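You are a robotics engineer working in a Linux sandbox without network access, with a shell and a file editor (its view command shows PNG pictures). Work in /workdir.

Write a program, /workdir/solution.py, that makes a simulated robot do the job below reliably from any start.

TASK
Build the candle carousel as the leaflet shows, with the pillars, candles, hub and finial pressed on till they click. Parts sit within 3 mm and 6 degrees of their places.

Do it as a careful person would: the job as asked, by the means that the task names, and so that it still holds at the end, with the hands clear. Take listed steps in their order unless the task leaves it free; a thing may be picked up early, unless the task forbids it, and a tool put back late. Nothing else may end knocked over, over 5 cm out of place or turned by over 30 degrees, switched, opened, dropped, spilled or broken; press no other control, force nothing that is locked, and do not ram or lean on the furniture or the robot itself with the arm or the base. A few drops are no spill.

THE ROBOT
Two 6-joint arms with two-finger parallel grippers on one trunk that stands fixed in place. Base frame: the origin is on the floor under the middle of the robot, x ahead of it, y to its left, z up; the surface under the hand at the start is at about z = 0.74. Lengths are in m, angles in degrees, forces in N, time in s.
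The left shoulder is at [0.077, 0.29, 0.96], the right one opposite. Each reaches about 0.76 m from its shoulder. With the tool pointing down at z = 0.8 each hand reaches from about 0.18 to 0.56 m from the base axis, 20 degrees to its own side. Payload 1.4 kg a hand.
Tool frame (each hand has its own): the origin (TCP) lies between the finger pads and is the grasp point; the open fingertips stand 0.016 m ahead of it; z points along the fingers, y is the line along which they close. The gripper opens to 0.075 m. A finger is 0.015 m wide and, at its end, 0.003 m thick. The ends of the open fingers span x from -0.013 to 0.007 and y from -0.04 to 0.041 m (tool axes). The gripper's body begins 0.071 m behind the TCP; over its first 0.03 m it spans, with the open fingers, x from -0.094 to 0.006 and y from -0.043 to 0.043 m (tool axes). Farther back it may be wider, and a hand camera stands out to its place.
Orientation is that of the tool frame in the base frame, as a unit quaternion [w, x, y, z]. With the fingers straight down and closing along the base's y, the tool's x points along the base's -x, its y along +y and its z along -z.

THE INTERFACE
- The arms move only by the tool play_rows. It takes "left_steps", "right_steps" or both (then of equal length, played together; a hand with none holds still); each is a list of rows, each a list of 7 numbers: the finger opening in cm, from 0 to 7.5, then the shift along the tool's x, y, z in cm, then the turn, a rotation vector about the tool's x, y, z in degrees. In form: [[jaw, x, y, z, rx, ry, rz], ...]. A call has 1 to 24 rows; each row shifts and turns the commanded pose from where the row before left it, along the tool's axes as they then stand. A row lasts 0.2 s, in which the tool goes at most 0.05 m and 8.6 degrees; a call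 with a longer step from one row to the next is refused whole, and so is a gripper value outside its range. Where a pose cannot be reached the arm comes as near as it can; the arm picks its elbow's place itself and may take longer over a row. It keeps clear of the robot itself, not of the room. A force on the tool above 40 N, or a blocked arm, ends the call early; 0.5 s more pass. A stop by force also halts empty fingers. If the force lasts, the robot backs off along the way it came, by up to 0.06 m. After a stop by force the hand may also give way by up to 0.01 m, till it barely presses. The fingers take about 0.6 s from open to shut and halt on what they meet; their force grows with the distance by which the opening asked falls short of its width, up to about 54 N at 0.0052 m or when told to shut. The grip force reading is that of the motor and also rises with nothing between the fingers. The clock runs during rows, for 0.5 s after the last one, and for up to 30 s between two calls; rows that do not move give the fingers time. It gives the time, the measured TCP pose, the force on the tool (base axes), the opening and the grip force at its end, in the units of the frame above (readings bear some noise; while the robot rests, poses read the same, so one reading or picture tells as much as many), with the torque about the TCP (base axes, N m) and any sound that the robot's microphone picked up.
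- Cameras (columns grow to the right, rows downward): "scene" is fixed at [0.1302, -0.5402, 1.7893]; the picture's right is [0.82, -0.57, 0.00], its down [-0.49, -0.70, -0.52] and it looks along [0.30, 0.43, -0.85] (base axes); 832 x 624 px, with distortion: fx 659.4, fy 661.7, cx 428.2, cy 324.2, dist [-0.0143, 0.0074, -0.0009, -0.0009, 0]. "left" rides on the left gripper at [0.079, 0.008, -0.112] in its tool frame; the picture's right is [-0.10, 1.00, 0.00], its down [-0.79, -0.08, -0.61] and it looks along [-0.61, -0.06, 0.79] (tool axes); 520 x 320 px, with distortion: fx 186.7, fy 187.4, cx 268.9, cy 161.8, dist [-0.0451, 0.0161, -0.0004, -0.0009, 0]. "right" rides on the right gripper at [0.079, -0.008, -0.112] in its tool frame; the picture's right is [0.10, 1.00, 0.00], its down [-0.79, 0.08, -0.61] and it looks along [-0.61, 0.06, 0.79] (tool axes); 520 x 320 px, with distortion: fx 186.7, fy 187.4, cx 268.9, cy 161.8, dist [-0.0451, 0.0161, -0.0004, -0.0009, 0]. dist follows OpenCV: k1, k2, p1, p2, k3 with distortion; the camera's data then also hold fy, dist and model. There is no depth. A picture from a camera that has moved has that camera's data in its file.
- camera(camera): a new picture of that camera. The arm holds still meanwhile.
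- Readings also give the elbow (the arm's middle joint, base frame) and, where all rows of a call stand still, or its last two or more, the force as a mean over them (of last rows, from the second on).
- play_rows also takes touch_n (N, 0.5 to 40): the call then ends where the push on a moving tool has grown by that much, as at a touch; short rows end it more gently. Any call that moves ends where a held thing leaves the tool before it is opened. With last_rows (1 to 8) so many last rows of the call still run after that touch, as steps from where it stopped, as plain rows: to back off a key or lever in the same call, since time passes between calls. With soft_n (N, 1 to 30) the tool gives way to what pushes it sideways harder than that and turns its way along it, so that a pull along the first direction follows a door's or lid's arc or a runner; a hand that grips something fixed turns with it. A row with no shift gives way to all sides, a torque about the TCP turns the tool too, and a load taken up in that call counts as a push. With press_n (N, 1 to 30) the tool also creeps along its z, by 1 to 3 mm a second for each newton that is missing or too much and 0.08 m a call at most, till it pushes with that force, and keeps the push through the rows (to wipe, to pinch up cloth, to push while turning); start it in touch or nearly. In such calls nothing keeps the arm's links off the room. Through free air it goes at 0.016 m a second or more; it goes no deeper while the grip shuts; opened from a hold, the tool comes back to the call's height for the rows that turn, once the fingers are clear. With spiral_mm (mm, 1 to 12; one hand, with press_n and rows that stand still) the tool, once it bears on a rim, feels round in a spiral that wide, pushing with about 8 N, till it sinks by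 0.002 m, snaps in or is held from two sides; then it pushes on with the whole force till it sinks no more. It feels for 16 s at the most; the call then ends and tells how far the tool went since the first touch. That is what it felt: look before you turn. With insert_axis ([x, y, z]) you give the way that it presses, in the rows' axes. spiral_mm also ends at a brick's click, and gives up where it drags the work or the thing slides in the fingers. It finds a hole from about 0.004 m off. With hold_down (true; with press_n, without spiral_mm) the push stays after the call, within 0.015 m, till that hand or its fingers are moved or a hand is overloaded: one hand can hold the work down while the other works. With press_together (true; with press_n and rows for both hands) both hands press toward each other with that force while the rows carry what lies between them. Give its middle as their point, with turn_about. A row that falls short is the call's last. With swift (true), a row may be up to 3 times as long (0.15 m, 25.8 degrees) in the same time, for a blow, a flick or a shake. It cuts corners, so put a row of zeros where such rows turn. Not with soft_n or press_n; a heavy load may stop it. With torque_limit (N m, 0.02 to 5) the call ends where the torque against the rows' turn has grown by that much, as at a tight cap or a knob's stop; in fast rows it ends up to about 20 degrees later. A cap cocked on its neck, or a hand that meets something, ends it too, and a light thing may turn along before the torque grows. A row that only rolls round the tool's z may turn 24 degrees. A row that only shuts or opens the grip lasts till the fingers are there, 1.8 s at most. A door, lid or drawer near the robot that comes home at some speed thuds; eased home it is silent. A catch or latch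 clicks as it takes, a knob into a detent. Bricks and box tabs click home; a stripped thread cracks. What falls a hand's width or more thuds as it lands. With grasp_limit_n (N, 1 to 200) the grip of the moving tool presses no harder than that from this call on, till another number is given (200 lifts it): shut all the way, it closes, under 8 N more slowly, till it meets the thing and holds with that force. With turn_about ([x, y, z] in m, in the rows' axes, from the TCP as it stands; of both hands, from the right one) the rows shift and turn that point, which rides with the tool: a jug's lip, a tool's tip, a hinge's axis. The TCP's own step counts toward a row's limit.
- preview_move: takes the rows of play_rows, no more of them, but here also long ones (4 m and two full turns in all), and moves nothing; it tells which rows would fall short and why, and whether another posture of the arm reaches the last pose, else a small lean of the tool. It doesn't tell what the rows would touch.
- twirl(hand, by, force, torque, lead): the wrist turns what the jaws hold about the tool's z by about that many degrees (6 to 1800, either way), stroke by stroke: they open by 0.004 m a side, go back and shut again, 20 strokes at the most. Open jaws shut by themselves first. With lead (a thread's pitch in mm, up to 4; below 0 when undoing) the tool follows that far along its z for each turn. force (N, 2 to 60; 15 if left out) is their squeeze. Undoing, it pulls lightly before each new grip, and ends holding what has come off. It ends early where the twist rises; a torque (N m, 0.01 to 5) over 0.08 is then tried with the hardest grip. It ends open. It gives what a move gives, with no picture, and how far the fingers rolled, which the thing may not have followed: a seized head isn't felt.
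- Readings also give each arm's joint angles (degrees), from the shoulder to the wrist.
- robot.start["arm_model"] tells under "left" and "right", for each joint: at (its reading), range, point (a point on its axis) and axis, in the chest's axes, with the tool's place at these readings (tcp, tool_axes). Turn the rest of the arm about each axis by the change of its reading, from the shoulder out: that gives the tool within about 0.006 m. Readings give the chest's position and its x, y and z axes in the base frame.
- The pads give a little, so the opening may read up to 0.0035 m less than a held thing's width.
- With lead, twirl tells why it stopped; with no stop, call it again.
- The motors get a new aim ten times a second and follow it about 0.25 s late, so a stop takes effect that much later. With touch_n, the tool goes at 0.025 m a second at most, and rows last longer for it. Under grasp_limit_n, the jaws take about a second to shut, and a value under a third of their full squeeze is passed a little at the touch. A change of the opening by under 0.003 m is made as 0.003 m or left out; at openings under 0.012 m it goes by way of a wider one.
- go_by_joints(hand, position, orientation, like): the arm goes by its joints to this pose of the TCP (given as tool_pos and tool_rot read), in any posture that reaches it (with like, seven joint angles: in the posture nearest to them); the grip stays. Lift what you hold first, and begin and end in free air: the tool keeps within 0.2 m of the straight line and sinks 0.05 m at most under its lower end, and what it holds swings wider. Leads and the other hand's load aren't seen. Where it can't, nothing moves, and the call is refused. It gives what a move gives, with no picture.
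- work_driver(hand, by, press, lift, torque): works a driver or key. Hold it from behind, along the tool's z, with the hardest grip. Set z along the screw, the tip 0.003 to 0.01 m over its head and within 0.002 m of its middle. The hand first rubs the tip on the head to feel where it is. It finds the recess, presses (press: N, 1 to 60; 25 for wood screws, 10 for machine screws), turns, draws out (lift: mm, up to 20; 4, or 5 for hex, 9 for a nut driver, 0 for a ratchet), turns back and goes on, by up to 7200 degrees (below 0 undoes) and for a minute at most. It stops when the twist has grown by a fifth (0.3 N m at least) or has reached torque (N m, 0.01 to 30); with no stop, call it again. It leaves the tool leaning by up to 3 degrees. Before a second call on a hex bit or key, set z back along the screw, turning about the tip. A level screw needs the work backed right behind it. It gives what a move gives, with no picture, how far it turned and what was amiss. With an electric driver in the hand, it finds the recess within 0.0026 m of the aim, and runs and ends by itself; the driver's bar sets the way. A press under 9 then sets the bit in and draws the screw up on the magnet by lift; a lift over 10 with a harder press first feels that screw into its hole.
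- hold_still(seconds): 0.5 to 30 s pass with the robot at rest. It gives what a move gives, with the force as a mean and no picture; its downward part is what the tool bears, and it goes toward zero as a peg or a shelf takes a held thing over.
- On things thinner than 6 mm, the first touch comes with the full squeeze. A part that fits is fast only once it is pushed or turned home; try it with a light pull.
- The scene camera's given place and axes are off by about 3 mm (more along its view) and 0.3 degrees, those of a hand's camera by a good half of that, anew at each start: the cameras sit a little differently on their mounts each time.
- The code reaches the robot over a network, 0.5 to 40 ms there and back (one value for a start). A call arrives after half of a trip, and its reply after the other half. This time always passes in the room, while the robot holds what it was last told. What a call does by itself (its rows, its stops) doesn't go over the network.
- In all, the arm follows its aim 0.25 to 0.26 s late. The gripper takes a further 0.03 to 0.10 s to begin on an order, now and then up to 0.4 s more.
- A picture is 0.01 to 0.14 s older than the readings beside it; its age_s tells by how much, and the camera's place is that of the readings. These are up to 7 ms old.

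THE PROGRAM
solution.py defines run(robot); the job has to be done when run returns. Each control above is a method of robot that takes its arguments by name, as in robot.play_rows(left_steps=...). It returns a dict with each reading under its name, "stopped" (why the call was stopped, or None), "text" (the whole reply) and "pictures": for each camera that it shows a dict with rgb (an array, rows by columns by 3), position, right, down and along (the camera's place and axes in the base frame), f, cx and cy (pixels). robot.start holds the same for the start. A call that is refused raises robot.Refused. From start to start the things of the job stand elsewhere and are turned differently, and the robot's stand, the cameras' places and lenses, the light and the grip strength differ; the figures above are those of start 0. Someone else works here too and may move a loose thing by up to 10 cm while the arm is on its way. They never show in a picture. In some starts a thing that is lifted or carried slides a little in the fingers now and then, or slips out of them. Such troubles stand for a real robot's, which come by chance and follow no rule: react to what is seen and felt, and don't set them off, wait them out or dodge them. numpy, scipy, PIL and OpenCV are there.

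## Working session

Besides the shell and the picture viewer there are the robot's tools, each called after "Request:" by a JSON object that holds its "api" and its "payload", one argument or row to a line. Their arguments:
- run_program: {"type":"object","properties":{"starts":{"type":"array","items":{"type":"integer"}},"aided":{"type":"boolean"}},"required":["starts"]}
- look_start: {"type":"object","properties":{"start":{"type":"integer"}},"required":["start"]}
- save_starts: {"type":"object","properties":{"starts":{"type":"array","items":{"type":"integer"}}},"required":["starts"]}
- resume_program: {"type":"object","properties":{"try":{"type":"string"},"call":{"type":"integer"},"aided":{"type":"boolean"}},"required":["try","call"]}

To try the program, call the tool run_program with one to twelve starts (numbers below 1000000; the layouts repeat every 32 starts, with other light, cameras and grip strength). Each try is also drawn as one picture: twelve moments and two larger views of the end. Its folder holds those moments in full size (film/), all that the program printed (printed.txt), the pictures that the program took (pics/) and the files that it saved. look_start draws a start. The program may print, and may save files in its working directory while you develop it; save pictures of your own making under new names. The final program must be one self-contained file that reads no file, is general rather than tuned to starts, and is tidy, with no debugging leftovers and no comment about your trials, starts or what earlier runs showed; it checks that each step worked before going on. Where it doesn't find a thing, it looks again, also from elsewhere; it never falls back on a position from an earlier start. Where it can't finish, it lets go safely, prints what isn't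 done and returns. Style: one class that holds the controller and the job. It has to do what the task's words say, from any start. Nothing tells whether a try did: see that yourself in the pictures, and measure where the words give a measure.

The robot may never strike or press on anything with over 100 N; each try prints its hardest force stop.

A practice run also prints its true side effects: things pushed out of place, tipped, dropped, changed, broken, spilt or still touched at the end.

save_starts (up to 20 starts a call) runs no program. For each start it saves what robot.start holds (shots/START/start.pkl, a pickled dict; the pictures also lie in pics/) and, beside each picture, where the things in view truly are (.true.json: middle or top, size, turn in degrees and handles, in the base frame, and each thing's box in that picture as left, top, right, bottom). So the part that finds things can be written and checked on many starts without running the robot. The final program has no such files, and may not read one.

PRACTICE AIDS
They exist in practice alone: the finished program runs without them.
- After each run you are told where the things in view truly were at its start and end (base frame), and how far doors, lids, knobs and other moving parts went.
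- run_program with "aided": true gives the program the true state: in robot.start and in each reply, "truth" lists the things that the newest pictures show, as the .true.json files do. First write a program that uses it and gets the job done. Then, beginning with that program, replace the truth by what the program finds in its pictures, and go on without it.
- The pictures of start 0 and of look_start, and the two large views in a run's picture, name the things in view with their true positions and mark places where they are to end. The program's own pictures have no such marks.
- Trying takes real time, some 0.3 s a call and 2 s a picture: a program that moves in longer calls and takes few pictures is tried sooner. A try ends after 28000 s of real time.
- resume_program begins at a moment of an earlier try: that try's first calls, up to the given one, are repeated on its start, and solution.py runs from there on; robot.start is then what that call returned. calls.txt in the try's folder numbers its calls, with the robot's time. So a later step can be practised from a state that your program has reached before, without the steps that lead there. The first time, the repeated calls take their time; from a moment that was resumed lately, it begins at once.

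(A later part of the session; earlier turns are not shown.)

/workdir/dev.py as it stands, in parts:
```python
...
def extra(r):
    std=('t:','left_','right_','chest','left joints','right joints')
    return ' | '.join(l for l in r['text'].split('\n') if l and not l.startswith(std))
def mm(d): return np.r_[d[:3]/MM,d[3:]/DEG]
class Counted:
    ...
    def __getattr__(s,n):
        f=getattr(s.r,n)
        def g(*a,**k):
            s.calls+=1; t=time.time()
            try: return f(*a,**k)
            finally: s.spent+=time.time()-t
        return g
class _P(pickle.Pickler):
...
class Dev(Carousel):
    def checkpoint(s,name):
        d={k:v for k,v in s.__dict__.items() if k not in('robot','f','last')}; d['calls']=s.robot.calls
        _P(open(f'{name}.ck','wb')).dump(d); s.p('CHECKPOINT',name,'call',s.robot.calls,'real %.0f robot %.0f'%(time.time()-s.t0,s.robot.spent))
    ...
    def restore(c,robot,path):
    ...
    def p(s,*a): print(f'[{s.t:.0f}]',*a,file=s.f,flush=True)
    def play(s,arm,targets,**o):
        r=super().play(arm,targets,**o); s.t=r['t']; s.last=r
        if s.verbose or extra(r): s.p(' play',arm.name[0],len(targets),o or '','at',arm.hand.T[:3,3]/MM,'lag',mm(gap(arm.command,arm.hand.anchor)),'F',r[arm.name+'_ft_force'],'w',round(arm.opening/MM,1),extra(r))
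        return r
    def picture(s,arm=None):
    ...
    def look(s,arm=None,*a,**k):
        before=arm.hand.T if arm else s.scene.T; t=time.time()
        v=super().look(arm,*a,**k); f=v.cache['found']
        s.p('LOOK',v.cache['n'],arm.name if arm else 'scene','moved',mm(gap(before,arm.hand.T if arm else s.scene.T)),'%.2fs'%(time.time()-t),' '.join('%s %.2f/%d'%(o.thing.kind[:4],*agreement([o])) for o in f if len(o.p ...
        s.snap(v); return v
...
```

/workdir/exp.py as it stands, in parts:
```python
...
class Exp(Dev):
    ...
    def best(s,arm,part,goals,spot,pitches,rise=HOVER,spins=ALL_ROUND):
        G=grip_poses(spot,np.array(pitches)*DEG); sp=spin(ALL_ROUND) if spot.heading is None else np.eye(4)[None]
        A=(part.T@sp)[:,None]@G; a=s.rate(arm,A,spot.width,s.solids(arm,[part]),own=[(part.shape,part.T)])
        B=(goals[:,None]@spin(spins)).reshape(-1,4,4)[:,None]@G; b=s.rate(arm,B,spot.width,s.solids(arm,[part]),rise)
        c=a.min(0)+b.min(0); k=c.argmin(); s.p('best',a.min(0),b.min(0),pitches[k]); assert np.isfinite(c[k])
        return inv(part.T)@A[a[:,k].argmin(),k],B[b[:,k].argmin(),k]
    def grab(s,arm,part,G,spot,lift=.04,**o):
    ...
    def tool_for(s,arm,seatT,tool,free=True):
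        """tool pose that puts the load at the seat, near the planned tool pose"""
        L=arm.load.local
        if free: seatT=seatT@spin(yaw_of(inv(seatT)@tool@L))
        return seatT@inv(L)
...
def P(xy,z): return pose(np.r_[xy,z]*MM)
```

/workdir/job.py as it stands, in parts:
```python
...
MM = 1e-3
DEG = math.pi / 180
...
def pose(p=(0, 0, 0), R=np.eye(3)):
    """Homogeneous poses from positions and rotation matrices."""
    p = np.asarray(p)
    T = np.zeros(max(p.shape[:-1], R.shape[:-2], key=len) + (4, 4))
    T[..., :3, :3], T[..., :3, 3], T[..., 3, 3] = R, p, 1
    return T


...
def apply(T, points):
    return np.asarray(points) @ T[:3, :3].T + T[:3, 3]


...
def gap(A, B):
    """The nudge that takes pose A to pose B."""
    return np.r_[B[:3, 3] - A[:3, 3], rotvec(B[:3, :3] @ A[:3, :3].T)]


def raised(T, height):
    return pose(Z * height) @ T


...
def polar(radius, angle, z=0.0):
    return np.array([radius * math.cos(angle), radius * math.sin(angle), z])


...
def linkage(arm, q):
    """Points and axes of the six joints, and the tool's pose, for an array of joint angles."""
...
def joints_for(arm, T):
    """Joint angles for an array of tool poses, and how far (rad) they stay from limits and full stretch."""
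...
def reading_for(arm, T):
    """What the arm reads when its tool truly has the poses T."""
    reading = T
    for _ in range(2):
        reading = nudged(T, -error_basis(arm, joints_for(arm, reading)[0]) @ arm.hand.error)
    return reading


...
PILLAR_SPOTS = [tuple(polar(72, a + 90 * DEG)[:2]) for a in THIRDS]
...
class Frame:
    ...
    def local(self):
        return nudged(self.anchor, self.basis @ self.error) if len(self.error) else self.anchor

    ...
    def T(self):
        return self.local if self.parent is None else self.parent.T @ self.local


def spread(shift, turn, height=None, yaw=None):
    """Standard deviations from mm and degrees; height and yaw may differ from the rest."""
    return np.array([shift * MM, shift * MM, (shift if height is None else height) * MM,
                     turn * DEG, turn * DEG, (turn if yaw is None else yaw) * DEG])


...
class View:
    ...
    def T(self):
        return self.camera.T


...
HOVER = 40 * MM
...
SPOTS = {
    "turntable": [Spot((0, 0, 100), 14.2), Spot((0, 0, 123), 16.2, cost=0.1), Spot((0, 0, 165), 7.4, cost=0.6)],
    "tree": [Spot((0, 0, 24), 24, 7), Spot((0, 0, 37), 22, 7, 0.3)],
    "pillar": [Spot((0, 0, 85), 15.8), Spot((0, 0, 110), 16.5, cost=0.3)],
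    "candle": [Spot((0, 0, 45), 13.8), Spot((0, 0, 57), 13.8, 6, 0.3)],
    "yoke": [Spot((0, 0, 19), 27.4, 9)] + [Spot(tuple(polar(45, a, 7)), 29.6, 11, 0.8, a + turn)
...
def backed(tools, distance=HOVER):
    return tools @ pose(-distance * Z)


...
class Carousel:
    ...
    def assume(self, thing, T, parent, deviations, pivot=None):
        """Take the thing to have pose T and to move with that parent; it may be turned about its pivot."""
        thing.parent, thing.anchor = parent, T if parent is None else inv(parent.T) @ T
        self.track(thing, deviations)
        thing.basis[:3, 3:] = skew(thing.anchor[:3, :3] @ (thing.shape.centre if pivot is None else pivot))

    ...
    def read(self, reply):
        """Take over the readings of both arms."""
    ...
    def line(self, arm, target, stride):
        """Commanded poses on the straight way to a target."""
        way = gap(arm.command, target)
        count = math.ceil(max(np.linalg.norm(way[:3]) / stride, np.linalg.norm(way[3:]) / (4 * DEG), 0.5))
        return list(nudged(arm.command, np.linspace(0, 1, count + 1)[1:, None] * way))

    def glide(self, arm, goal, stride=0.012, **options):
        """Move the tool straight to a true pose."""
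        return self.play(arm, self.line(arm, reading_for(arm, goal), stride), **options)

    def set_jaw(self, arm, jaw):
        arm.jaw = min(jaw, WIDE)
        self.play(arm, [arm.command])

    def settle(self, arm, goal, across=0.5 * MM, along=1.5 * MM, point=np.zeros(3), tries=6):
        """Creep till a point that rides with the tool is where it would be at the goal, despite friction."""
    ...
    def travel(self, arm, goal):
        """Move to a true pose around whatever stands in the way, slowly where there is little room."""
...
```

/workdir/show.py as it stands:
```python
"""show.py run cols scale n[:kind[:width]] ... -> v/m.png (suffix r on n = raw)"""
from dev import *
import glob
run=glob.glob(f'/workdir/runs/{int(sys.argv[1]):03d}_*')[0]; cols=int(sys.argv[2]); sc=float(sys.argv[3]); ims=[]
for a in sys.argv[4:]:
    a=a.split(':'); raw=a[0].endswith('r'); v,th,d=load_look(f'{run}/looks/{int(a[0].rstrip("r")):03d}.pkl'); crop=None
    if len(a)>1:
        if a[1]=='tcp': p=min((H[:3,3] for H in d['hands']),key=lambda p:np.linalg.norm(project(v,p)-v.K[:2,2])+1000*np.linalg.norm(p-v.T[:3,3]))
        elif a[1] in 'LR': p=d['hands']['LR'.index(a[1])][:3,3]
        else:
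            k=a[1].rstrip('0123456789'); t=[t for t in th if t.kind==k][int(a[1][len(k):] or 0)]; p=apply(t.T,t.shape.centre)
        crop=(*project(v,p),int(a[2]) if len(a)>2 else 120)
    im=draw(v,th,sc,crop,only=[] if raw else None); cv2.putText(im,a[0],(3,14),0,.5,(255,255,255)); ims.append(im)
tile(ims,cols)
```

View /workdir/start0/pics/000_scene.png

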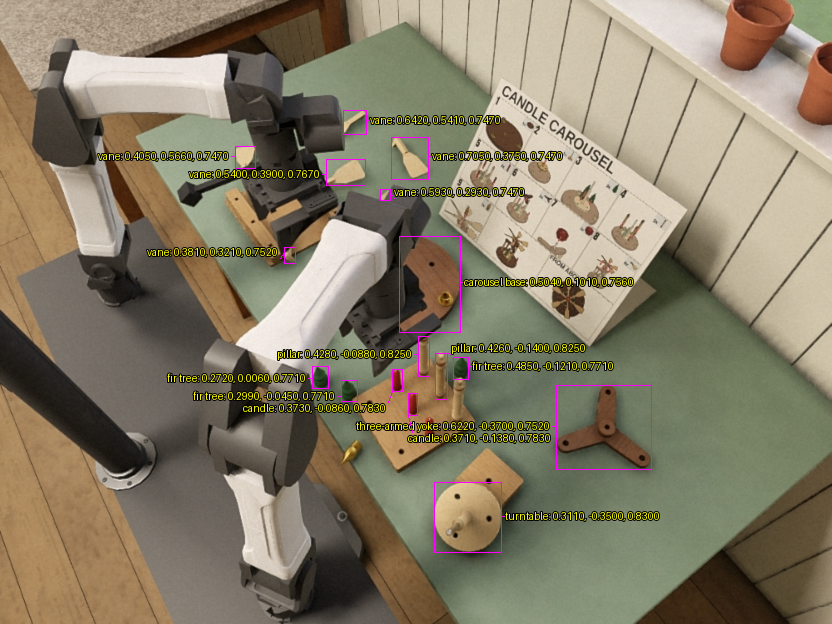

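```bash
cd /workdir && sed -n 1,200p runs/016_start0/log.txt | cut -c1-170 | grep -v LOOK | sed -n 1,110p
```

```text
[18] err [-0.3 -0.6  0.  -2.5  1.3 -2.7  0.  -0.   0.4  2. ] [ 1.3  0.2 -0.3] [-8.7  1.4 -2.8] mount [-0.7  0.1 -0.5  0.2  0.  -0.2]
[38] err [ 0.1 -0.  -0.1 -0.7  0.1  2.2  0.1 -0.   0.5  2.2] [ 1.4 -0.4 -0.4] [-3.1 -2.2 -0.8] mount [-2.   1.4  2.2 -0.1 -0.1  0.1]
[43] CHECKPOINT cal call 20 real 24 robot 19
[43] ===== turntable
[43] best [inf 0.7 0.9] [inf 0.4 0.1] 50
[51] before grip [ 0.4 -0.4  0.5  0.1 -0.4 -0.1]
[54] width 14.0
[65] off [-1.3  0.1  1.3] load [ 0.1 -0.1 -0.4  0.2 -0.2  0.2] +- [0.3 0.2 0.3 0.2 0.2 0.2]
[65] observe 1.505449323567129
[70] off by other [-1.3 -0.4  1.2] load [ 0.1 -0.1 -0.6  0.2 -0.   0.2]
[75]   feel 0 [ 6.4  4.2 -2. ] yaw -0.1 [1.0, 1.8, 1.9]
[76]   feel 1 [ 6.1  5.3 -3.4] yaw 0.0 [-0.9, -1.1, -1.1]
[77]   push 0.008 [  6.6   5.6 -20.8] [1.0, 0.5, 1.8] tilt 2.3
[78] seated? [  0.2  -0.1 -20.3]
[87] FINAL turntable [0.1 0.3 4.2] tilt 1.4 off [  0.3  -0.1 -20.3]
[87] CHECKPOINT turntable call 54 real 55 robot 45
[87] ===== pillar0
[87] best [0.3 0.3 0.3] [inf inf 1.1] 50
[93] before grip [-0.6 -0.1  0.1 -0.1  0.2  0.3]
[96] width 15.699999999999998
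[102] off [0.3 0.9 4. ] load [ 0.1 -0.1 -0.8  0.   0.1  0. ] +- [0.4 0.2 1.  0.8 0.8 0.7]
[102] observe 1.4156912520097114
[107] off by other [0.2 0.7 3.5] load [ 0.1 -0.1 -1.   0.   0.1  0. ]
[110]   feel 0 [ 0.2  2.3 -1.6] yaw 0.1 [-9.8, -6.0, 2.0]
[110]   feel 1 [ 1.4 -0.3 -1.7] yaw -0.4 [-4.4, -1.9, 2.8]
[111]   feel 2 [ 0.6  1.8 -1.1] yaw -0.1 [10.0, 6.1, 2.1]
[112]   feel 3 [ 0.8  1.4 -1. ] yaw -0.2 [12.5, 8.0, 0.9]
[113]   feel 4 [ 1.9 -0.4 -1. ] yaw -0.1 [12.6, 7.9, -0.4]
[114]   feel 5 [ 0.7 -0.2 -2.4] yaw 0.0 [-5.9, -2.4, 0.2]
[114]   feel 6 [-0.1  1.  -2.4] yaw -0.1 [-7.5, -6.0, 0.1]
[115]   feel 7 [ 0.8 -1.3 -2.3] yaw -0.1 [-5.0, -2.5, -0.8]
[116]   feel 8 [ 0.6  2.1 -3. ] yaw -0.1 [13.2, 8.9, -1.4]
[118]   push 0.01 [ 0.7  2.2 -9. ] [-2.1, -1.8, 2.8] tilt 0.3
[119]   push 0.02 [ 0.6  2.7 -9. ] [3.0, 2.1, 6.9] tilt 0.4
[120]   push 0.03 [ 1.6  3.4 -9.7] [-1.3, -1.5, 7.1] tilt 0.8
[121]   push 0.045 [  8.   10.6 -10.5] [-0.5, -1.3, 9.6] tilt 2.8
[122]   push 0.06 [ 12.1  18.2 -12.1] [-5.3, -4.6, 10.4] tilt 4.4
[124]   push 0.075 [ 17.9  25.7 -13.4] [-6.1, -5.0, 11.6] tilt 6.5
[126] seated? [ 8.7 12.3 -8.1]
[135] FINAL pillar [-1.2 70.6 -0.8] tilt 2.2 off [ -1.3   1.2 -16.8]
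[135] CHECKPOINT pillar0 call 93 real 97 robot 77
[135] ===== pillar1
[135] best [0.3 0.3 0.3] [inf 0.7 0.1] 50
[145] before grip [ 0.2  0.7  1.  -0.  -0.   0. ]
[148] width 15.699999999999998
[154] off [ 1.8 -0.3  4.7] load [ 1.   0.3 -2.  -0.1  1.   0.2] +- [0.4 0.2 1.  0.8 0.9 0.7]
[157]   feel 0 [1.2 1.9 0.8] yaw -0.1 [-4.6, -6.5, 2.9]
[158]   feel 1 [2.3 1.4 1.4] yaw -0.2 [0.3, -0.5, 2.1]
[159]   feel 2 [1.9 1.9 1.4] yaw -0.2 [2.8, 3.0, 1.5]
[159]   feel 3 [1.6 1.8 1.1] yaw -0.0 [-2.8, -2.9, 1.6]
[160]   feel 4 [1.4 1.7 1.4] yaw -0.2 [3.1, 2.2, 1.3]
[161]   feel 5 [-0.2  1.6  1. ] yaw -0.2 [0.1, -0.5, 2.1]
[162]   feel 6 [ 1.9 -0.1  0.9] yaw -0.1 [-4.6, -5.4, 1.6]
[162]   feel 7 [0.4 1.3 1.5] yaw 0.0 [0.2, 0.6, 0.0]
[164]   feel 8 [1.  0.7 1.3] yaw 0.0 [1.2, -0.9, 0.6]
[164]   feel 9 [-2.2 -1.7  0.8] yaw 0.0 [-0.4, -0.7, 0.6]
[165]   feel 10 [-1.5 -3.   0.3] yaw 0.1 [-0.9, -1.2, 2.2]
[166]   feel 11 [-2.7 -0.2 -1. ] yaw 0.0 [-2.6, -3.3, 0.4]
[167]   feel 12 [-2.4 -0.8 -4.1] yaw -0.1 [2.1, 1.6, 0.0]
[168]   push 0.01 [-2.5  0.  -7.7] [0.3, -0.1, 3.5] tilt 0.5
[169]   push 0.02 [-2.1  0.1 -8.4] [-4.1, -4.9, 5.9] tilt 0.4
[170]   push 0.03 [ 1.5  3.8 -8.9] [-2.8, -3.1, 8.1] tilt 0.8
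[172]   push 0.045 [ 10.9  13.2 -10.2] [-6.1, -6.1, 8.9] tilt 3.5
[173]   push 0.06 [ 16.9  19.5 -11.6] [-8.4, -10.5, 11.7] tilt 5.2
[174]   push 0.075 [ 25.   25.4 -13.1] [-6.0, -7.3, 13.6] tilt 7.4
[177] seated? [ 9.  10.5 -5.8]
[180] FINAL pillar [-61.  -38.8   0.5] tilt 0.9 off [ -2.8  -1.3 -15.5]
[180] CHECKPOINT pillar1 call 136 real 133 robot 108
[180] ===== pillar2
[180] best [0.3 0.3 0.3] [0.1 0.  0. ] 40
[187] before grip [-0.8  0.3 -0.3 -0.3  0.2 -0.1]
[190] width 15.699999999999998
[195] off [-0.3 -0.1  2.1] load [-1.5 -0.2  1.4 -0.  -1.6 -0. ] +- [0.3 0.2 0.9 0.7 0.6 0.8]
[197]   feel 0 [ 0.5  0.2 -2.3] yaw -0.2 [1.1, -0.2, 2.3]
[198]   feel 1 [ 0.7  0.2 -2.3] yaw -0.0 [1.3, 0.0, 2.9]
[199]   feel 2 [ 0.6 -0.1 -2.5] yaw -0.1 [0.9, 0.5, 1.5]
[200]   push 0.01 [ 0.2  0.2 -9.6] [-3.1, -2.8, 5.6] tilt 0.1
[201]   push 0.02 [  1.8   1.2 -10. ] [-0.7, -0.6, 9.7] tilt 0.7
[202]   push 0.03 [  7.1   6.3 -10.9] [-4.3, -4.3, 10.5] tilt 2.2
[204]   push 0.045 [ 14.7  12.9 -12.5] [-8.3, -9.0, 13.9] tilt 4.0
[205]   push 0.06 [ 24.1  21.  -14.4] [-6.0, -5.4, 16.2] tilt 6.3
[206]   push 0.075 [ 40.3  35.2 -19.6] [-4.6, -3.6, 13.8] tilt 10.1
[208] seated? [ 24.2  20.5 -16.4]
[211] FINAL pillar [ 57.  -31.3 -11.4] tilt 1.4 off [  4.8   5.2 -27.4]
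[211] CHECKPOINT pillar2 call 162 real 162 robot 130
[211] ===== candle0
[211] best [0.3 0.3 0.3 0.3 0.3] [inf 0.4 0.  0.  0. ] 40
[222] before grip [-0.5  0.  -0.1  0.2 -0.2  0.2]
[224] width 12.8
[230] off [-0.5 -0.   2.1] load [ 0.2  0.1  0.1 -0.2  0.2  0.1] +- [0.5 0.2 0.8 0.7 1.4 0.8]
[230] observe 1.9385655524610599
[235] off by other [-0.7  0.3  2. ] load [ 0.3  0.1  0.  -0.2  0.2  0.1]
[241]   feel 0 [0.8 1.4 0.6] yaw 0.0 [-0.1, 0.2, 3.0]
[242]   feel 1 [3.  0.4 0. ] yaw 0.1 [-6.5, -6.5, 3.1]
[242]   feel 2 [1.4 1.8 0.4] yaw 0.0 [0.1, 0.1, 2.0]
[243]   feel 3 [1.5 1.9 0.5] yaw -0.1 [0.0, 0.8, 1.2]
[244]   feel 4 [1.2 1.7 0.6] yaw -0.4 [1.3, 2.1, 1.5]
[244]   feel 5 [0.6 1.  0.2] yaw -0.2 [-1.0, -1.6, 0.9]
[245]   feel 6 [0.7 1.1 0.3] yaw -0.2 [-1.3, -2.0, 2.0]
[246]   feel 7 [0.4 1.1 0.3] yaw -0.2 [-0.5, -0.5, 1.3]
[247]   feel 8 [1.2 0.7 0.1] yaw -0.2 [1.4, 0.4, 2.9]
[248]   feel 9 [-0.   0.7  0.8] yaw -0.2 [0.3, -0.4, 1.2]
[249]   feel 10 [ 1.1 -0.6  0.9] yaw 0.2 [3.7, 4.2, -0.7]
[249]   feel 11 [-0.4 -0.2  0.4] yaw 0.2 [-0.6, -0.7, 0.2]
[250]   feel 12 [-0.6  0.   0.4] yaw 0.1 [-1.1, 0.0, 0.6]
[251]   feel 13 [-0.5 -0.8  0.3] yaw 0.1 [-1.4, -1.4, 0.9]
[252]   feel 14 [-1.2 -0.1  0.1] yaw 0.1 [-3.5, -3.2, 2.8]
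[252]   feel 15 [-1.1 -0.4  1. ] yaw 0.2 [5.0, 6.0, 1.0]
[254]   feel 16 [ 0.5 -2.   0.2] yaw -0.2 [0.9, 1.5, 4.2]
[254]   feel 17 [-0.8 -0.4  0.3] yaw 0.3 [-1.9, -1.5, 1.1]
```

```bash
cd /workdir && python3 - <<'E'
import re
s=open('dev.py').read()
s=s.replace("""        r=super().play(arm,targets,**o); s.t=r['t']; s.last=r
""","""        r=super().play(arm,targets,**o); s.t=r['t']; s.last=r
        pickle.dump((arm.name,arm.foot,arm.command,arm.hand.anchor,arm.hand.T,r[arm.name+'_ft_force'],r[arm.name+'_ft_torque'],r['t'],bool(o)),open('plays.pkl','ab'))
""")
open('dev.py','w').write(s)
E
cat > solution.py <<'E'
import sys; sys.path.insert(0,'/workdir')
from exp import *
KK=np.array([80,80,80,40,10,10.])
def strained(arm,tool,force,point):
    q=joints_for(arm,reading_for(arm,tool))[0]; pts,axes,T=linkage(arm,q)
    tau=np.cross(axes,point-pts)@force
    return linkage(arm,q+tau*(1/KK+np.r_[0,arm.hand.error[6:10],0]))[2]
def run(robot):
    s=Exp.restore(robot,'/workdir/runs/016_start0/turntable.ck'); R,L=s.R,s.L; W=s.W; base=W['base']; s.verbose=False
    arm=R; part=W['pillar0']; spot=SPOTS['pillar'][0]; at=P(PILLAR_SPOTS[0],16)
    G,tool=s.best(arm,part,(base.T@raised(at,-.01))[None],spot,[40,50],HOVER+.01)
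    s.grab(arm,part,G,spot); seat=lambda: base.T@at
    goal=lambda h: s.tool_for(arm,raised(seat(),h),tool)
    off=lambda: (part.T[:3,3]-seat()[:3,3])/MM
    s.travel(arm,goal(.025)); s.look(arm); s.glide(arm,goal(.005),.006); s.settle(arm,goal(.005),1.2*MM,3*MM,part.local[:3,3]); s.look(arm)
    s.checkpoint('hover'); s.p('off',off())
    # press on the flat beside the hole first
    side=lambda h: pose((.0,.012,0))@goal(h)
    s.glide(arm,side(.004),.006)
    for f in (0,1,2,3,5,8,12,16,20,12,5,0):
        r=s.play(arm,s.line(arm,strained(arm,side(0),-f*Z,apply(side(0)@part.local,[0,0,0])),.005)); s.p(f,off(),r['right_ft_force'],r['right_ft_torque'],'tilt',mm(gap(side(0),arm.hand.T)))
    s.glide(arm,goal(.006),.006); s.look(arm); s.settle(arm,goal(.004),.7*MM,3*MM,part.local[:3,3]); s.p('off',off())
    for k in range(12):
        e=polar(.0006*math.sqrt(k),k*2.4)
        r=s.play(arm,s.line(arm,pose(e)@strained(arm,goal(0),-3*Z,seat()[:3,3]),.004)); s.p('feel',k,e/MM,off(),r['right_ft_force'])
        if off()[2]<-3: break
    for f in (5,8,12,16,20,25,30):
        r=s.play(arm,s.line(arm,strained(arm,goal(-.01),-f*Z,seat()[:3,3]),.005)); s.p(f,off(),r['right_ft_force'],r['right_ft_torque'],'tilt',mm(gap(goal(-.01),arm.hand.T)))
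        if 'click' in r['text']: s.p(r['text'],{k:v for k,v in r.items() if k!='text'}); break
    s.glide(arm,goal(-.01),.008); s.look(arm); s.p(off())
    s.set_jaw(arm,.03); s.assume(part,part.T,base,spread(1,1.5,1,3),np.zeros(3)); arm.load=None; s.glide(arm,backed(arm.hand.T)); s.look(arm); s.p(part.local[:3,3]/MM)
E
ls runs | tail -3
```

```text
014_start0
015_start0
016_start0
```

Request:
{"api": "resume_program", "payload": {
  "try": "016_start0",
  "call": 54,
  "aided": true
}}

```text
start 0: the program crashed; ended at 113 s after 21 calls; force stops 0; side effects: carousel pillar0 is still touched; picture: runs/017_start0/film.png
truly, at the start (base frame, m): carousel base middle [0.504, 0.101, 0.756], turned -93.0 degrees; turntable middle [0.311, -0.35, 0.83], turned -70.0 degrees; fir tree middle [0.485, -0.121, 0.771], turned -172.0 degrees; fir tree middle [0.272, 0.006, 0.771], turned 43.0 degrees; fir tree middle [0.299, -0.045, 0.771], turned -175.0 degrees; three-armed yoke middle [0.622, -0.37, 0.752], turned -167.0 degrees; vane middle [0.405, 0.566, 0.747], turned 64.0 degrees; vane middle [0.381, 0.321, 0.752], turned 61.0 degrees; vane middle [0.593, 0.293, 0.747], turned 10.0 degrees; vane middle [0.642, 0.541, 0.747], turned -177.0 degrees; vane middle [0.54, 0.39, 0.767], turned 0.0 degrees; vane middle [0.705, 0.375, 0.747], turned -95.0 degrees; pillar middle [0.428, -0.088, 0.825], turned -92.0 degrees; candle middle [0.373, -0.086, 0.783], turned -92.0 degrees; pillar middle [0.426, -0.14, 0.825], turned -92.0 degrees; candle middle [0.371, -0.138, 0.783], turned -92.0 degrees
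truly, at the end (base frame, m): carousel base middle [0.504, 0.102, 0.756], turned -93.0 degrees; turntable middle [0.503, 0.101, 0.844], turned 56.0 degrees; fir tree middle [0.485, -0.121, 0.771], turned -172.0 degrees; fir tree middle [0.272, 0.006, 0.771], turned 43.0 degrees; fir tree middle [0.299, -0.045, 0.771], turned -175.0 degrees; three-armed yoke middle [0.622, -0.37, 0.752], turned -167.0 degrees; vane middle [0.405, 0.566, 0.747], turned 64.0 degrees; vane middle [0.381, 0.321, 0.752], turned 61.0 degrees; vane middle [0.593, 0.293, 0.747], turned 10.0 degrees; vane middle [0.642, 0.541, 0.747], turned -177.0 degrees; vane middle [0.54, 0.39, 0.767], turned 0.0 degrees; vane middle [0.705, 0.375, 0.747], turned -95.0 degrees; pillar middle [0.587, 0.113, 0.835], turned -45.0 degrees; candle middle [0.372, -0.086, 0.783], turned -92.0 degrees; pillar middle [0.426, -0.14, 0.825], turned -92.0 degrees; candle middle [0.371, -0.138, 0.783], turned -92.0 degrees
Traceback (most recent call last):
  File "solution.py", line 21, in run
    r=s.play(arm,s.line(arm,strained(arm,side(0),-f*Z,apply(side(0)@part.local,[0,0,0])),.005)); s.p(f,off(),r['right_ft_force'],r['right_ft_torque'],'tilt',mm(gap(side(0),arm.hand.T)))
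  File "/workdir/dev.py", line 72, in play
    r=super().play(arm,targets,**o); s.t=r['t']; s.last=r
  File "/workdir/job.py", line 953, in play
    raise Trouble(f"the {arm.name} arm was held up")
job.Trouble: the right arm was held up
```

```bash
cd /workdir && cat runs/017_start0/log.txt | cut -c1-200; tail -3 runs/017_start0/calls.txt | cut -c1-400; cat > t_k.py <<'E'
from dev import *
from types import SimpleNamespace as NS
import glob
rows=[]
for f in sys.argv[1:]:
    F=open(f'runs/{f}/plays.pkl','rb')
    while True:
        try: rows.append(pickle.load(F))
        except EOFError: break
L=[];TT=[]
for name,foot,cmd,rd,T,F,M,t,o in rows:
    if o: continue
    arm=NS(name=name,foot=foot); qc=joints_for(arm,cmd)[0]; q=joints_for(arm,rd)[0]; p,a,TT_=linkage(arm,q)
    tau=-(np.cross(a,rd[:3,3]-p)@F+a@M); L.append(qc-q); TT.append(tau)
    print(t,(qc-q)/DEG,np.array2string(tau,precision=2))
L=np.array(L);TT=np.array(TT)
print('K',(L*TT).sum(0)/(L*L).sum(0))
E
python3 t_k.py 017_start0
```

```text
[87] best [0.3 0.3] [inf 1.1] 50
[90] LOOK 20 right moved [-1.2  0.9  0.3 -0.1  0.1  0. ] 1.98s pill 0.45/113 fing 0.35/20 fing 0.20/28
[94] LOOK 21 right moved [-0.1 -0.  -0.3 -0.  -0.   0. ] 0.89s pill 0.53/115 pill 0.36/135 pill 0.47/306 fing 0.21/20
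[94] before grip [-0.5  0.3 -0.6 -0.1  0.2  0.2]
[97] LOOK 22 right moved [ 0.   0.2  0.  -0.1  0.1  0. ] 0.91s pill 0.59/149 pill 0.49/212
[100] LOOK 23 right moved [-1.5  0.  -0.1 -0.  -0.2  0. ] 1.22s pill 0.47/171
[102] LOOK 24 right moved [-0.7  0.6  1.3  0.2 -0.   0.2] 0.74s pill 0.55/169
[102] CHECKPOINT hover call 67 real 12 robot 9
[102] off [-0.3  0.2  6.5]
[104] 0 [ 3. 11.  3.] [1.2, -0.4, 1.3] [0.0, 0.03, 0.02] tilt [ 2.7 -1.3  3.   0.1 -0.3  0.3]
[105] 1 [ 2.8 11.1  1.6] [11.8, 7.3, 2.2] [-0.14, 0.11, 0.06] tilt [ 2.  -1.5  1.5  0.4 -0.6  0.3]
[106] 2 [ 2.6 11.   0.3] [-3.8, -2.7, 2.1] [-0.04, 0.03, 0.01] tilt [ 2.1 -1.4  0.3  0.2 -0.4  0.2]
[107] 3 [ 2.5 10.8 -0.3] [-5.7, -5.5, 2.0] [-0.13, -0.03, -0.01] tilt [ 2.3 -1.3 -0.3  0.1 -0.2  0.3]
[108] 5 [ 2.  10.9 -0.9] [-1.4, -1.3, 5.2] [-0.21, 0.11, -0.02] tilt [ 2.1 -1.4 -0.9  0.2  0.   0.4]
[110] 8 [ 2.4 12.1 -1.3] [7.5, 2.8, 10.1] [-0.36, 0.12, -0.04] tilt [ 2.3 -0.9 -1.3  0.7 -0.   0.6]
73 108.2 s play_rows
74 110.1 s play_rows
75 112.5 s play_rows
89.8 [-0.2 -0.1 -0.   1.  -0.4 -0.1] [-0.33  0.45  0.14 -0.01 -0.05 -0.07]
92.0 [-0.3 -0.1 -0.4  0.3 -0.3 -0.2] [-0.56 -0.25 -1.08 -0.56 -0.14 -0.02]
92.7 [-0.2  0.  -0.4  0.5 -0.4 -0.2] [-0.16  0.56 -0.05 -0.08  0.02 -0.04]
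93.5 [-0.2  0.1 -0.4  0.5 -0.4 -0.2] [ 0.2  -0.07 -0.76 -0.42  0.12  0.03]
94.9 [-0.1  0.1 -0.4  0.5 -0.2  0. ] [-0.08  0.4   0.19  0.08  0.02 -0.08]
96.7 [-0.  -0.7 -0.4  0.5  0.   0. ] [ 0.14 -1.   -1.77 -0.9   0.03  0.01]
100.2 [ 0.   0.8 -0.6 -0.1 -0.1 -0.1] [-0.02  1.    0.89  0.53 -0.01 -0.02]
101.9 [-0.1  0.  -0.  -0.  -0.3  0. ] [-1.43 -2.21 -4.03 -3.66 -0.67 -0.31]
103.3 [ 0.3 -0.  -0.   0.2  0.5  0.4] [0.88 1.29 2.66 2.76 0.41 0.31]
104.1 [ 0.3 -0.4  1.4 -0.8  0.4  0.4] [0.67 0.9  0.63 0.3  0.12 0.05]
105.0 [ 0.3  1.3 -1.4  1.7  0.3  0.4] [0.91 2.92 3.59 2.88 0.41 0.27]
106.0 [ 0.3  1.2  0.   1.2 -0.1  0.3] [-0.14  0.72 -0.21 -0.69 -0.16 -0.07]
106.9 [ 0.3  1.   1.7  0.4 -0.2  0.3] [ 0.57  0.26 -0.89 -1.34  0.05 -0.01]
108.2 [ 0.3  1.9  2.4  0.9 -0.4  0.2] [ 0.13  2.87  1.41  0.11 -0.05 -0.03]
110.1 [ 0.4  3.7  2.4  2.5 -0.5  0.1] [1.62 7.1  5.22 2.6  0.44 0.22]
K [122.6  94.7  33.1  38.1  13.3  17.1]
```

```bash
cd /workdir && python3 - <<'E'
s=open('dev.py').read()
s=s.replace("""        def g(*a,**k):
            s.calls+=1; t=time.time()
            try: return f(*a,**k)
""","""        def g(*a,**k):
            s.calls+=1; t=time.time()
            try:
                s.last=f(*a,**k); return s.last
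""")
s=s.replace("""        r=super().play(arm,targets,**o); s.t=r['t']; s.last=r
""","""        try: r=super().play(arm,targets,**o)
        except Trouble:
            r=s.robot.last; s.p('HELD UP',r['stopped'],extra(r),arm.hand.T[:3,3]/MM,r[arm.name+'_ft_force']); raise
        s.t=r['t']; s.last=r
""")
open('dev.py','w').write(s)
E
cat > solution.py <<'E'
import sys; sys.path.insert(0,'/workdir')
from exp import *
KK=np.array([80,80,80,40,10,10.])
def strained(arm,tool,force,point):
    q=joints_for(arm,reading_for(arm,tool))[0]; pts,axes,T=linkage(arm,q)
    tau=np.cross(axes,point-pts)@force
    return linkage(arm,q+tau*(1/KK+np.r_[0,arm.hand.error[6:10],0]))[2]
def run(robot):
    s=Exp.restore(robot,'/workdir/runs/017_start0/hover.ck'); R,L=s.R,s.L; W=s.W; base=W['base']; s.verbose=False
    arm=R; part=W['pillar0']; at=P(PILLAR_SPOTS[0],16); tool=arm.hand.T
    seat=lambda: base.T@at
    goal=lambda h: s.tool_for(arm,raised(seat(),h),tool)
    off=lambda: (part.T[:3,3]-seat()[:3,3])/MM
    s.settle(arm,goal(.004),.7*MM,3*MM,part.local[:3,3]); s.p('off',off(),'q',arm.joints/DEG)
    for k in range(12):
        e=polar(.0006*math.sqrt(k),k*2.4)
        r=s.play(arm,s.line(arm,pose(e)@strained(arm,goal(0),-3*Z,seat()[:3,3]),.004)); s.p('feel',k,e/MM,off(),r['right_ft_force'])
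        if off()[2]<-3: break
    try:
      for f in (5,8,12,16,20,25,30):
        c=strained(arm,goal(-.01),-f*Z,seat()[:3,3]); s.p('cmd',mm(gap(goal(-.01),c)),joints_for(arm,c)[0]/DEG)
        r=s.play(arm,s.line(arm,c,.005)); s.p(f,off(),r['right_ft_force'],r['right_ft_torque'],'tilt',mm(gap(goal(-.01),arm.hand.T)))
        if 'click' in r['text']: s.p(r['text'],{k:v for k,v in r.items() if k!='text'}); break
    except Trouble: pass
    s.glide(arm,goal(-.01),.008); s.look(arm); s.p(off())
    s.set_jaw(arm,.03); s.assume(part,part.T,base,spread(1,1.5,1,3),np.zeros(3)); arm.load=None; s.glide(arm,backed(arm.hand.T)); s.look(arm); s.p(part.local[:3,3]/MM)
E
```

```text
(no output)
```

Request:
{"api": "resume_program", "payload": {
  "try": "017_start0",
  "call": 67,
  "aided": true
}}

```text
start 0: the program ran to its end; ended at 120 s after 15 calls; force stops 0; side effects: none; picture: runs/018_start0/film.png
truly, at the start (base frame, m): carousel base middle [0.504, 0.101, 0.756], turned -93.0 degrees; turntable middle [0.311, -0.35, 0.83], turned -70.0 degrees; fir tree middle [0.485, -0.121, 0.771], turned -172.0 degrees; fir tree middle [0.272, 0.006, 0.771], turned 43.0 degrees; fir tree middle [0.299, -0.045, 0.771], turned -175.0 degrees; three-armed yoke middle [0.622, -0.37, 0.752], turned -167.0 degrees; vane middle [0.405, 0.566, 0.747], turned 64.0 degrees; vane middle [0.381, 0.321, 0.752], turned 61.0 degrees; vane middle [0.593, 0.293, 0.747], turned 10.0 degrees; vane middle [0.642, 0.541, 0.747], turned -177.0 degrees; vane middle [0.54, 0.39, 0.767], turned 0.0 degrees; vane middle [0.705, 0.375, 0.747], turned -95.0 degrees; pillar middle [0.428, -0.088, 0.825], turned -92.0 degrees; candle middle [0.373, -0.086, 0.783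], turned -92.0 degrees; pillar middle [0.426, -0.14, 0.825], turned -92.0 degrees; candle middle [0.371, -0.138, 0.783], turned -92.0 degrees
truly, at the end (base frame, m): carousel base middle [0.505, 0.101, 0.756], turned -92.0 degrees; turntable middle [0.504, 0.101, 0.844], turned 56.0 degrees; fir tree middle [0.485, -0.121, 0.771], turned -172.0 degrees; fir tree middle [0.272, 0.006, 0.771], turned 43.0 degrees; fir tree middle [0.299, -0.045, 0.771], turned -175.0 degrees; three-armed yoke middle [0.622, -0.37, 0.752], turned -167.0 degrees; vane middle [0.405, 0.566, 0.747], turned 64.0 degrees; vane middle [0.381, 0.321, 0.752], turned 61.0 degrees; vane middle [0.593, 0.293, 0.747], turned 10.0 degrees; vane middle [0.642, 0.541, 0.747], turned -177.0 degrees; vane middle [0.54, 0.39, 0.767], turned 0.0 degrees; vane middle [0.705, 0.375, 0.747], turned -95.0 degrees; pillar middle [0.578, 0.098, 0.823], turned -44.0 degrees; candle middle [0.372, -0.086, 0.783], turned -92.0 degrees; pillar middle [0.426, -0.14, 0.825], turned -92.0 degrees; candle middle [0.371, -0.138, 0.783], turned -92.0 degrees
```

```bash
cd /workdir && cat runs/018_start0/log.txt | cut -c1-600; python3 t_k.py 018_start0
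```

```text
[102] off [-0.3  0.2  6.5] q [ 33.9  67.7  40.2  28.1  73.6 -13.2]
[104] feel 0 [0. 0. 0.] [-2.2  0.3 -0.5] [-12.2, -8.7, 4.7]
[105] feel 1 [-0.4  0.4  0. ] [-1.6  2.4 -0.8] [-2.9, -0.7, 2.6]
[106] feel 2 [ 0.1 -0.8  0. ] [-0.2  1.  -1.9] [-8.0, -5.5, 2.6]
[106] feel 3 [0.6 0.8 0. ] [-0.7  2.5 -2.1] [-3.2, -2.4, 3.6]
[107] feel 4 [-1.2 -0.2  0. ] [-1.4  2.1 -2.4] [4.4, 2.6, 1.8]
[108] feel 5 [ 1.1 -0.7  0. ] [-0.2  1.2 -8.5] [-1.7, -1.5, 1.2]
[108] cmd [-12.9 -10.5 -44.2  -3.7   8.2  -1.9] [ 33.9  71.   43.5  26.6  72.5 -13.3]
[110] 5 [ -0.5   1.1 -10. ] [-13.4, -8.9, 6.7] [-0.14, 0.0, -0.03] tilt [ 0.  -0.  -0.1  0.7  0.3  0.7]
[110] cmd [-23.7 -15.6 -66.2  -5.1  10.9  -1.4] [ 33.9  72.4  44.5  27.2  71.8 -13.4]
[111] 8 [ -1.6   2.8 -10.3] [-1.2, -2.5, 10.7] [-0.26, 0.14, -0.01] tilt [-0.9  1.2 -0.4  1.1  0.5  1.3]
[111] cmd [-39.1 -23.2 -94.6  -6.9  14.6  -0.9] [ 33.9  74.4  45.8  28.1  71.  -13.5]
[113]  play r 7  at [575.6 100.  829.2] lag [ 42.9  23.6  85.9   7.8 -10.7  -0.3] F [-1.1, -2.8, 13.7] w 15.7 heard: snap
[113] 12 [  0.1   6.9 -12.8] [-1.1, -2.8, 13.7] [0.03, -0.2, -0.07] tilt [ 0.6  3.4 -2.9  2.3  0.3  1.9]
[113] cmd [ -55.7  -31.5 -121.6   -8.7   18.3   -0.3] [ 33.9  76.3  47.1  29.   70.1 -13.7]
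[113] HELD UP stopped in row 7 (right hand): the arm was blocked; the commanded pose is now the measured one stops so far: 1 | stopped in row 7 (right hand): the arm was blocked; the commanded pose is now the measured one [577.7 100.7 832.8] [6.2, 1.9, 0.7]
[117]  play r 2  at [576.3  98.8 833.4] lag [ 1.2  2.3  1.2  0.8 -0.4  0.8] F [14.2, 9.1, -1.2] w 15.7 stops so far: 1
[117] LOOK 25 right moved [ 1.4 -0.  -1.6  0.   0.2  0. ] 0.73s pill 0.52/162 turn 0.47/277 vane 0.48/38
[117] [  2.9   3.1 -10.4]
[118]  play r 1  at [576.2  94.2 828.3] lag [-0.3 -2.3 -2.2 -0.3  0.3 -0.1] F [9.5, 5.5, -0.7] w 29.5 stops so far: 1
[120]  play r 4  at [557.3  68.3 846.7] lag [-2.5 -0.4 -8.1 -0.8  0.7 -0.8] F [5.7, 2.9, -1.9] w 29.5 stops so far: 1
[120] LOOK 26 right moved [-0.6  2.   0.2 -0.2 -0.   0.1] 0.70s pill 0.45/205 vane 0.49/40
[120] [ 1.9 72.6  5.7]
104.1 [ 0.1  1.   2.  -0.5  0.2  0.1] [-0.22  1.11 -1.48 -2.38 -0.35 -0.23]
104.8 [ 0.1  0.6  2.5 -0.3  0.2  0. ] [-0.78  1.24  0.33 -0.27 -0.33 -0.12]
105.6 [ 0.1  0.8  1.8  0.4  0.1 -0.1] [-0.29  0.4  -1.17 -1.61 -0.29 -0.15]
106.3 [0.  1.3 0.8 1.  0.1 0. ] [-0.04  1.7   0.44 -0.38 -0.19 -0.06]
107.0 [0.  0.6 2.  0.4 0.1 0. ] [0.39 1.86 1.91 1.34 0.1  0.08]
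107.8 [0.  0.6 0.8 1.5 0.1 0.1] [ 0.13  0.51  0.   -0.24 -0.04 -0.03]
109.6 [0.3 2.4 1.3 1.5 0.2 0. ] [-0.63  1.99 -1.21 -2.39 -0.55 -0.25]
111.4 [0.3 3.7 2.5 2.1 0.3 0.1] [ 0.83  6.15  3.29  0.69 -0.07 -0.01]
113.3 [ 0.6  5.4  3.1  4.9  0.7 -0.2] [ 1.09  8.5   4.89  1.55 -0.14  0.06]
116.9 [ 0.1 -0.2  0.1  0.7  1.   0.4] [0.76 1.49 3.41 3.19 0.34 0.28]
118.2 [ 0.1  0.  -0.4 -0.1 -0.   0.1] [0.86 1.01 2.24 2.07 0.37 0.17]
119.5 [-0.3 -0.6 -0.3 -0.  -1.  -0.6] [ 0.63 -0.36  0.96  1.07  0.33  0.15]
K [51.5 85.4 33.  12.7 -9.3  1.4]
```

```bash
cd /workdir && cat > solution.py <<'E'
import sys; sys.path.insert(0,'/workdir')
from exp import *
KK=np.array([80,80,80,40,10,10.])
def strained(arm,tool,force,point):
    q=joints_for(arm,reading_for(arm,tool))[0]; pts,axes,T=linkage(arm,q)
    tau=np.cross(axes,point-pts)@force
    return linkage(arm,q+tau*(1/KK+np.r_[0,arm.hand.error[6:10],0]))[2]
def run(robot):
    s=Exp.restore(robot,'/workdir/runs/017_start0/hover.ck'); R,L=s.R,s.L; W=s.W; base=W['base']; s.verbose=False
    arm=R; part=W['pillar0']; at=P(PILLAR_SPOTS[0],16); tool=arm.hand.T
    seat=lambda: base.T@at
    goal=lambda h: s.tool_for(arm,raised(seat(),h),tool)
    off=lambda: (part.T[:3,3]-seat()[:3,3])/MM
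    s.settle(arm,pose((.0015,-.002,0))@goal(.002),.7*MM,3*MM,part.local[:3,3]); s.p('off',off(),'q',arm.joints/DEG)
    r=s.play(arm,[arm.command]*3,press_n=14,spiral_mm=4,insert_axis=(-arm.hand.T[2,:3]).tolist()); s.p(off(),r['right_ft_force'],mm(gap(goal(-.01),arm.hand.T)))
    arm.command=arm.hand.anchor
    s.look(arm); s.p(off())
E
```

```text
(no output)
```

Request:
{"api": "resume_program", "payload": {
  "try": "017_start0",
  "call": 67,
  "aided": true
}}

```text
start 0: the program ran to its end; ended at 122 s after 4 calls; force stops 0; side effects: carousel pillar0 is still touched; picture: runs/019_start0/film.png
truly, at the start (base frame, m): carousel base middle [0.504, 0.101, 0.756], turned -93.0 degrees; turntable middle [0.311, -0.35, 0.83], turned -70.0 degrees; fir tree middle [0.485, -0.121, 0.771], turned -172.0 degrees; fir tree middle [0.272, 0.006, 0.771], turned 43.0 degrees; fir tree middle [0.299, -0.045, 0.771], turned -175.0 degrees; three-armed yoke middle [0.622, -0.37, 0.752], turned -167.0 degrees; vane middle [0.405, 0.566, 0.747], turned 64.0 degrees; vane middle [0.381, 0.321, 0.752], turned 61.0 degrees; vane middle [0.593, 0.293, 0.747], turned 10.0 degrees; vane middle [0.642, 0.541, 0.747], turned -177.0 degrees; vane middle [0.54, 0.39, 0.767], turned 0.0 degrees; vane middle [0.705, 0.375, 0.747], turned -95.0 degrees; pillar middle [0.428, -0.088, 0.825], turned -92.0 degrees; candle middle [0.373, -0.086, 0.783], turned -92.0 degrees; pillar middle [0.426, -0.14, 0.825], turned -92.0 degrees; candle middle [0.371, -0.138, 0.783], turned -92.0 degrees
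truly, at the end (base frame, m): carousel base middle [0.504, 0.102, 0.756], turned -92.0 degrees; turntable middle [0.504, 0.101, 0.844], turned 56.0 degrees; fir tree middle [0.485, -0.121, 0.771], turned -172.0 degrees; three-armed yoke middle [0.622, -0.37, 0.752], turned -167.0 degrees; vane middle [0.405, 0.566, 0.747], turned 64.0 degrees; vane middle [0.381, 0.321, 0.752], turned 61.0 degrees; vane middle [0.593, 0.293, 0.747], turned 10.0 degrees; vane middle [0.642, 0.541, 0.747], turned -177.0 degrees; vane middle [0.54, 0.39, 0.767], turned 0.0 degrees; vane middle [0.705, 0.375, 0.747], turned -95.0 degrees; pillar middle [0.581, 0.099, 0.836], turned -42.0 degrees; candle middle [0.372, -0.086, 0.783], turned -92.0 degrees; pillar middle [0.426, -0.14, 0.825], turned -92.0 degrees; candle middle [0.371, -0.138, 0.783], turned -92.0 degrees; pillar middle [0.424, -0.192, 0.825], turned -92.0 degrees; candle middle [0.369, -0.19, 0.783], turned -92.0 degrees
```

```bash
cd /workdir && cat runs/019_start0/log.txt | cut -c1-600
```

```text
[103] off [ 1.9 -2.1  1.9] q [ 33.6  68.5  39.6  28.1  73.4 -13.4]
[122]  play r 3 {'press_n': 14, 'spiral_mm': 4, 'insert_axis': [0.7596331719082191, 6.316946214449358e-05, 0.6503517818429324]} at [580.2  95.7 845.5] lag [0. 0. 0. 0. 0. 0.] F [-0.1, 0.3, 0.4] w 15.7 the right tool went since the first touch: [0.0003, 0.0017, 0.0031] | stops so far: 1 | stopped in row 3 (right hand): the arm was blocked; the commanded pose is now the measured one
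[122] [18.  17.6  7. ] [-0.1, 0.3, 0.4] [ 5.2 -0.9 13.4 12.1 -9.3  5.2]
[122] LOOK 25 right moved [ 0.7  2.4  1.   0.3 -0.3  0.4] 1.19s pill 0.25/156 turn 0.34/238 vane 0.39/19
[122] [19.  20.3  8.2]
```

```bash
cd /workdir && ls runs/016_start0/looks | tr '\n' ' '; python3 show.py 16 3 4 22r:pillar0:150 24r:pillar0:150 25r:pillar0:150 22:pillar0:150 24:pillar0:150 25:pillar0:150; python3 -c "
import json;d=json.load(open('shots/0/pics/000_scene.true.json'));print(d['things'][12],d['things'][13],d['things'][2],d['things'][1])"
```

```text
001.pkl 002.pkl 003.pkl 004.pkl 005.pkl 006.pkl 007.pkl 008.pkl 009.pkl 010.pkl 011.pkl 012.pkl 013.pkl 014.pkl 015.pkl 016.pkl 017.pkl 018.pkl 019.pkl 020.pkl 021.pkl 022.pkl 023.pkl 024.pkl 025.pkl 026.pkl 027.pkl 028.pkl 029.pkl 030.pkl 031.pkl 032.pkl 033.pkl 034.pkl 035.pkl 036.pkl 037.pkl 038.pkl 039.pkl 040.pkl 041.pkl 042.pkl 043.pkl 044.pkl 045.pkl 046.pkl 047.pkl 048.pkl 049.pkl 050.pkl 051.pkl 052.pkl 053.pkl 054.pkl {'name': 'pillar', 'centre': [0.428, -0.088, 0.825], 'size': [0.017, 0.017, 0.15], 'yaw': -92.0, 'tilt': 0, 'foot_top_z': [0.75, 0.9], 'box': [418, 336, 429, 376]} {'name': 'candle', 'centre': [0.373, -0.086, 0.783], 'size': [0.014, 0.014, 0.074], 'yaw': -92.0, 'tilt': 0, 'foot_top_z': [0.746, 0.82], 'box': [392, 369, 402, 391]} {'name': 'fir tree', 'centre': [0.485, -0.121, 0.771], 'size': [0.026, 0.026, 0.063], 'yaw': -172.0, 'tilt': 0, 'foot_top_z': [0.74, 0.803], 'box': [453, 357, 468, 379]} {'name': 'turntable', 'centre': [0.311, -0.35, 0.83], 'size': [0.104, 0.104, 0.197], 'yaw': -70.0, 'tilt': 25, 'foot_top_z': [0.716, 0.944], 'box': [434, 482, 501, 552]}
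```

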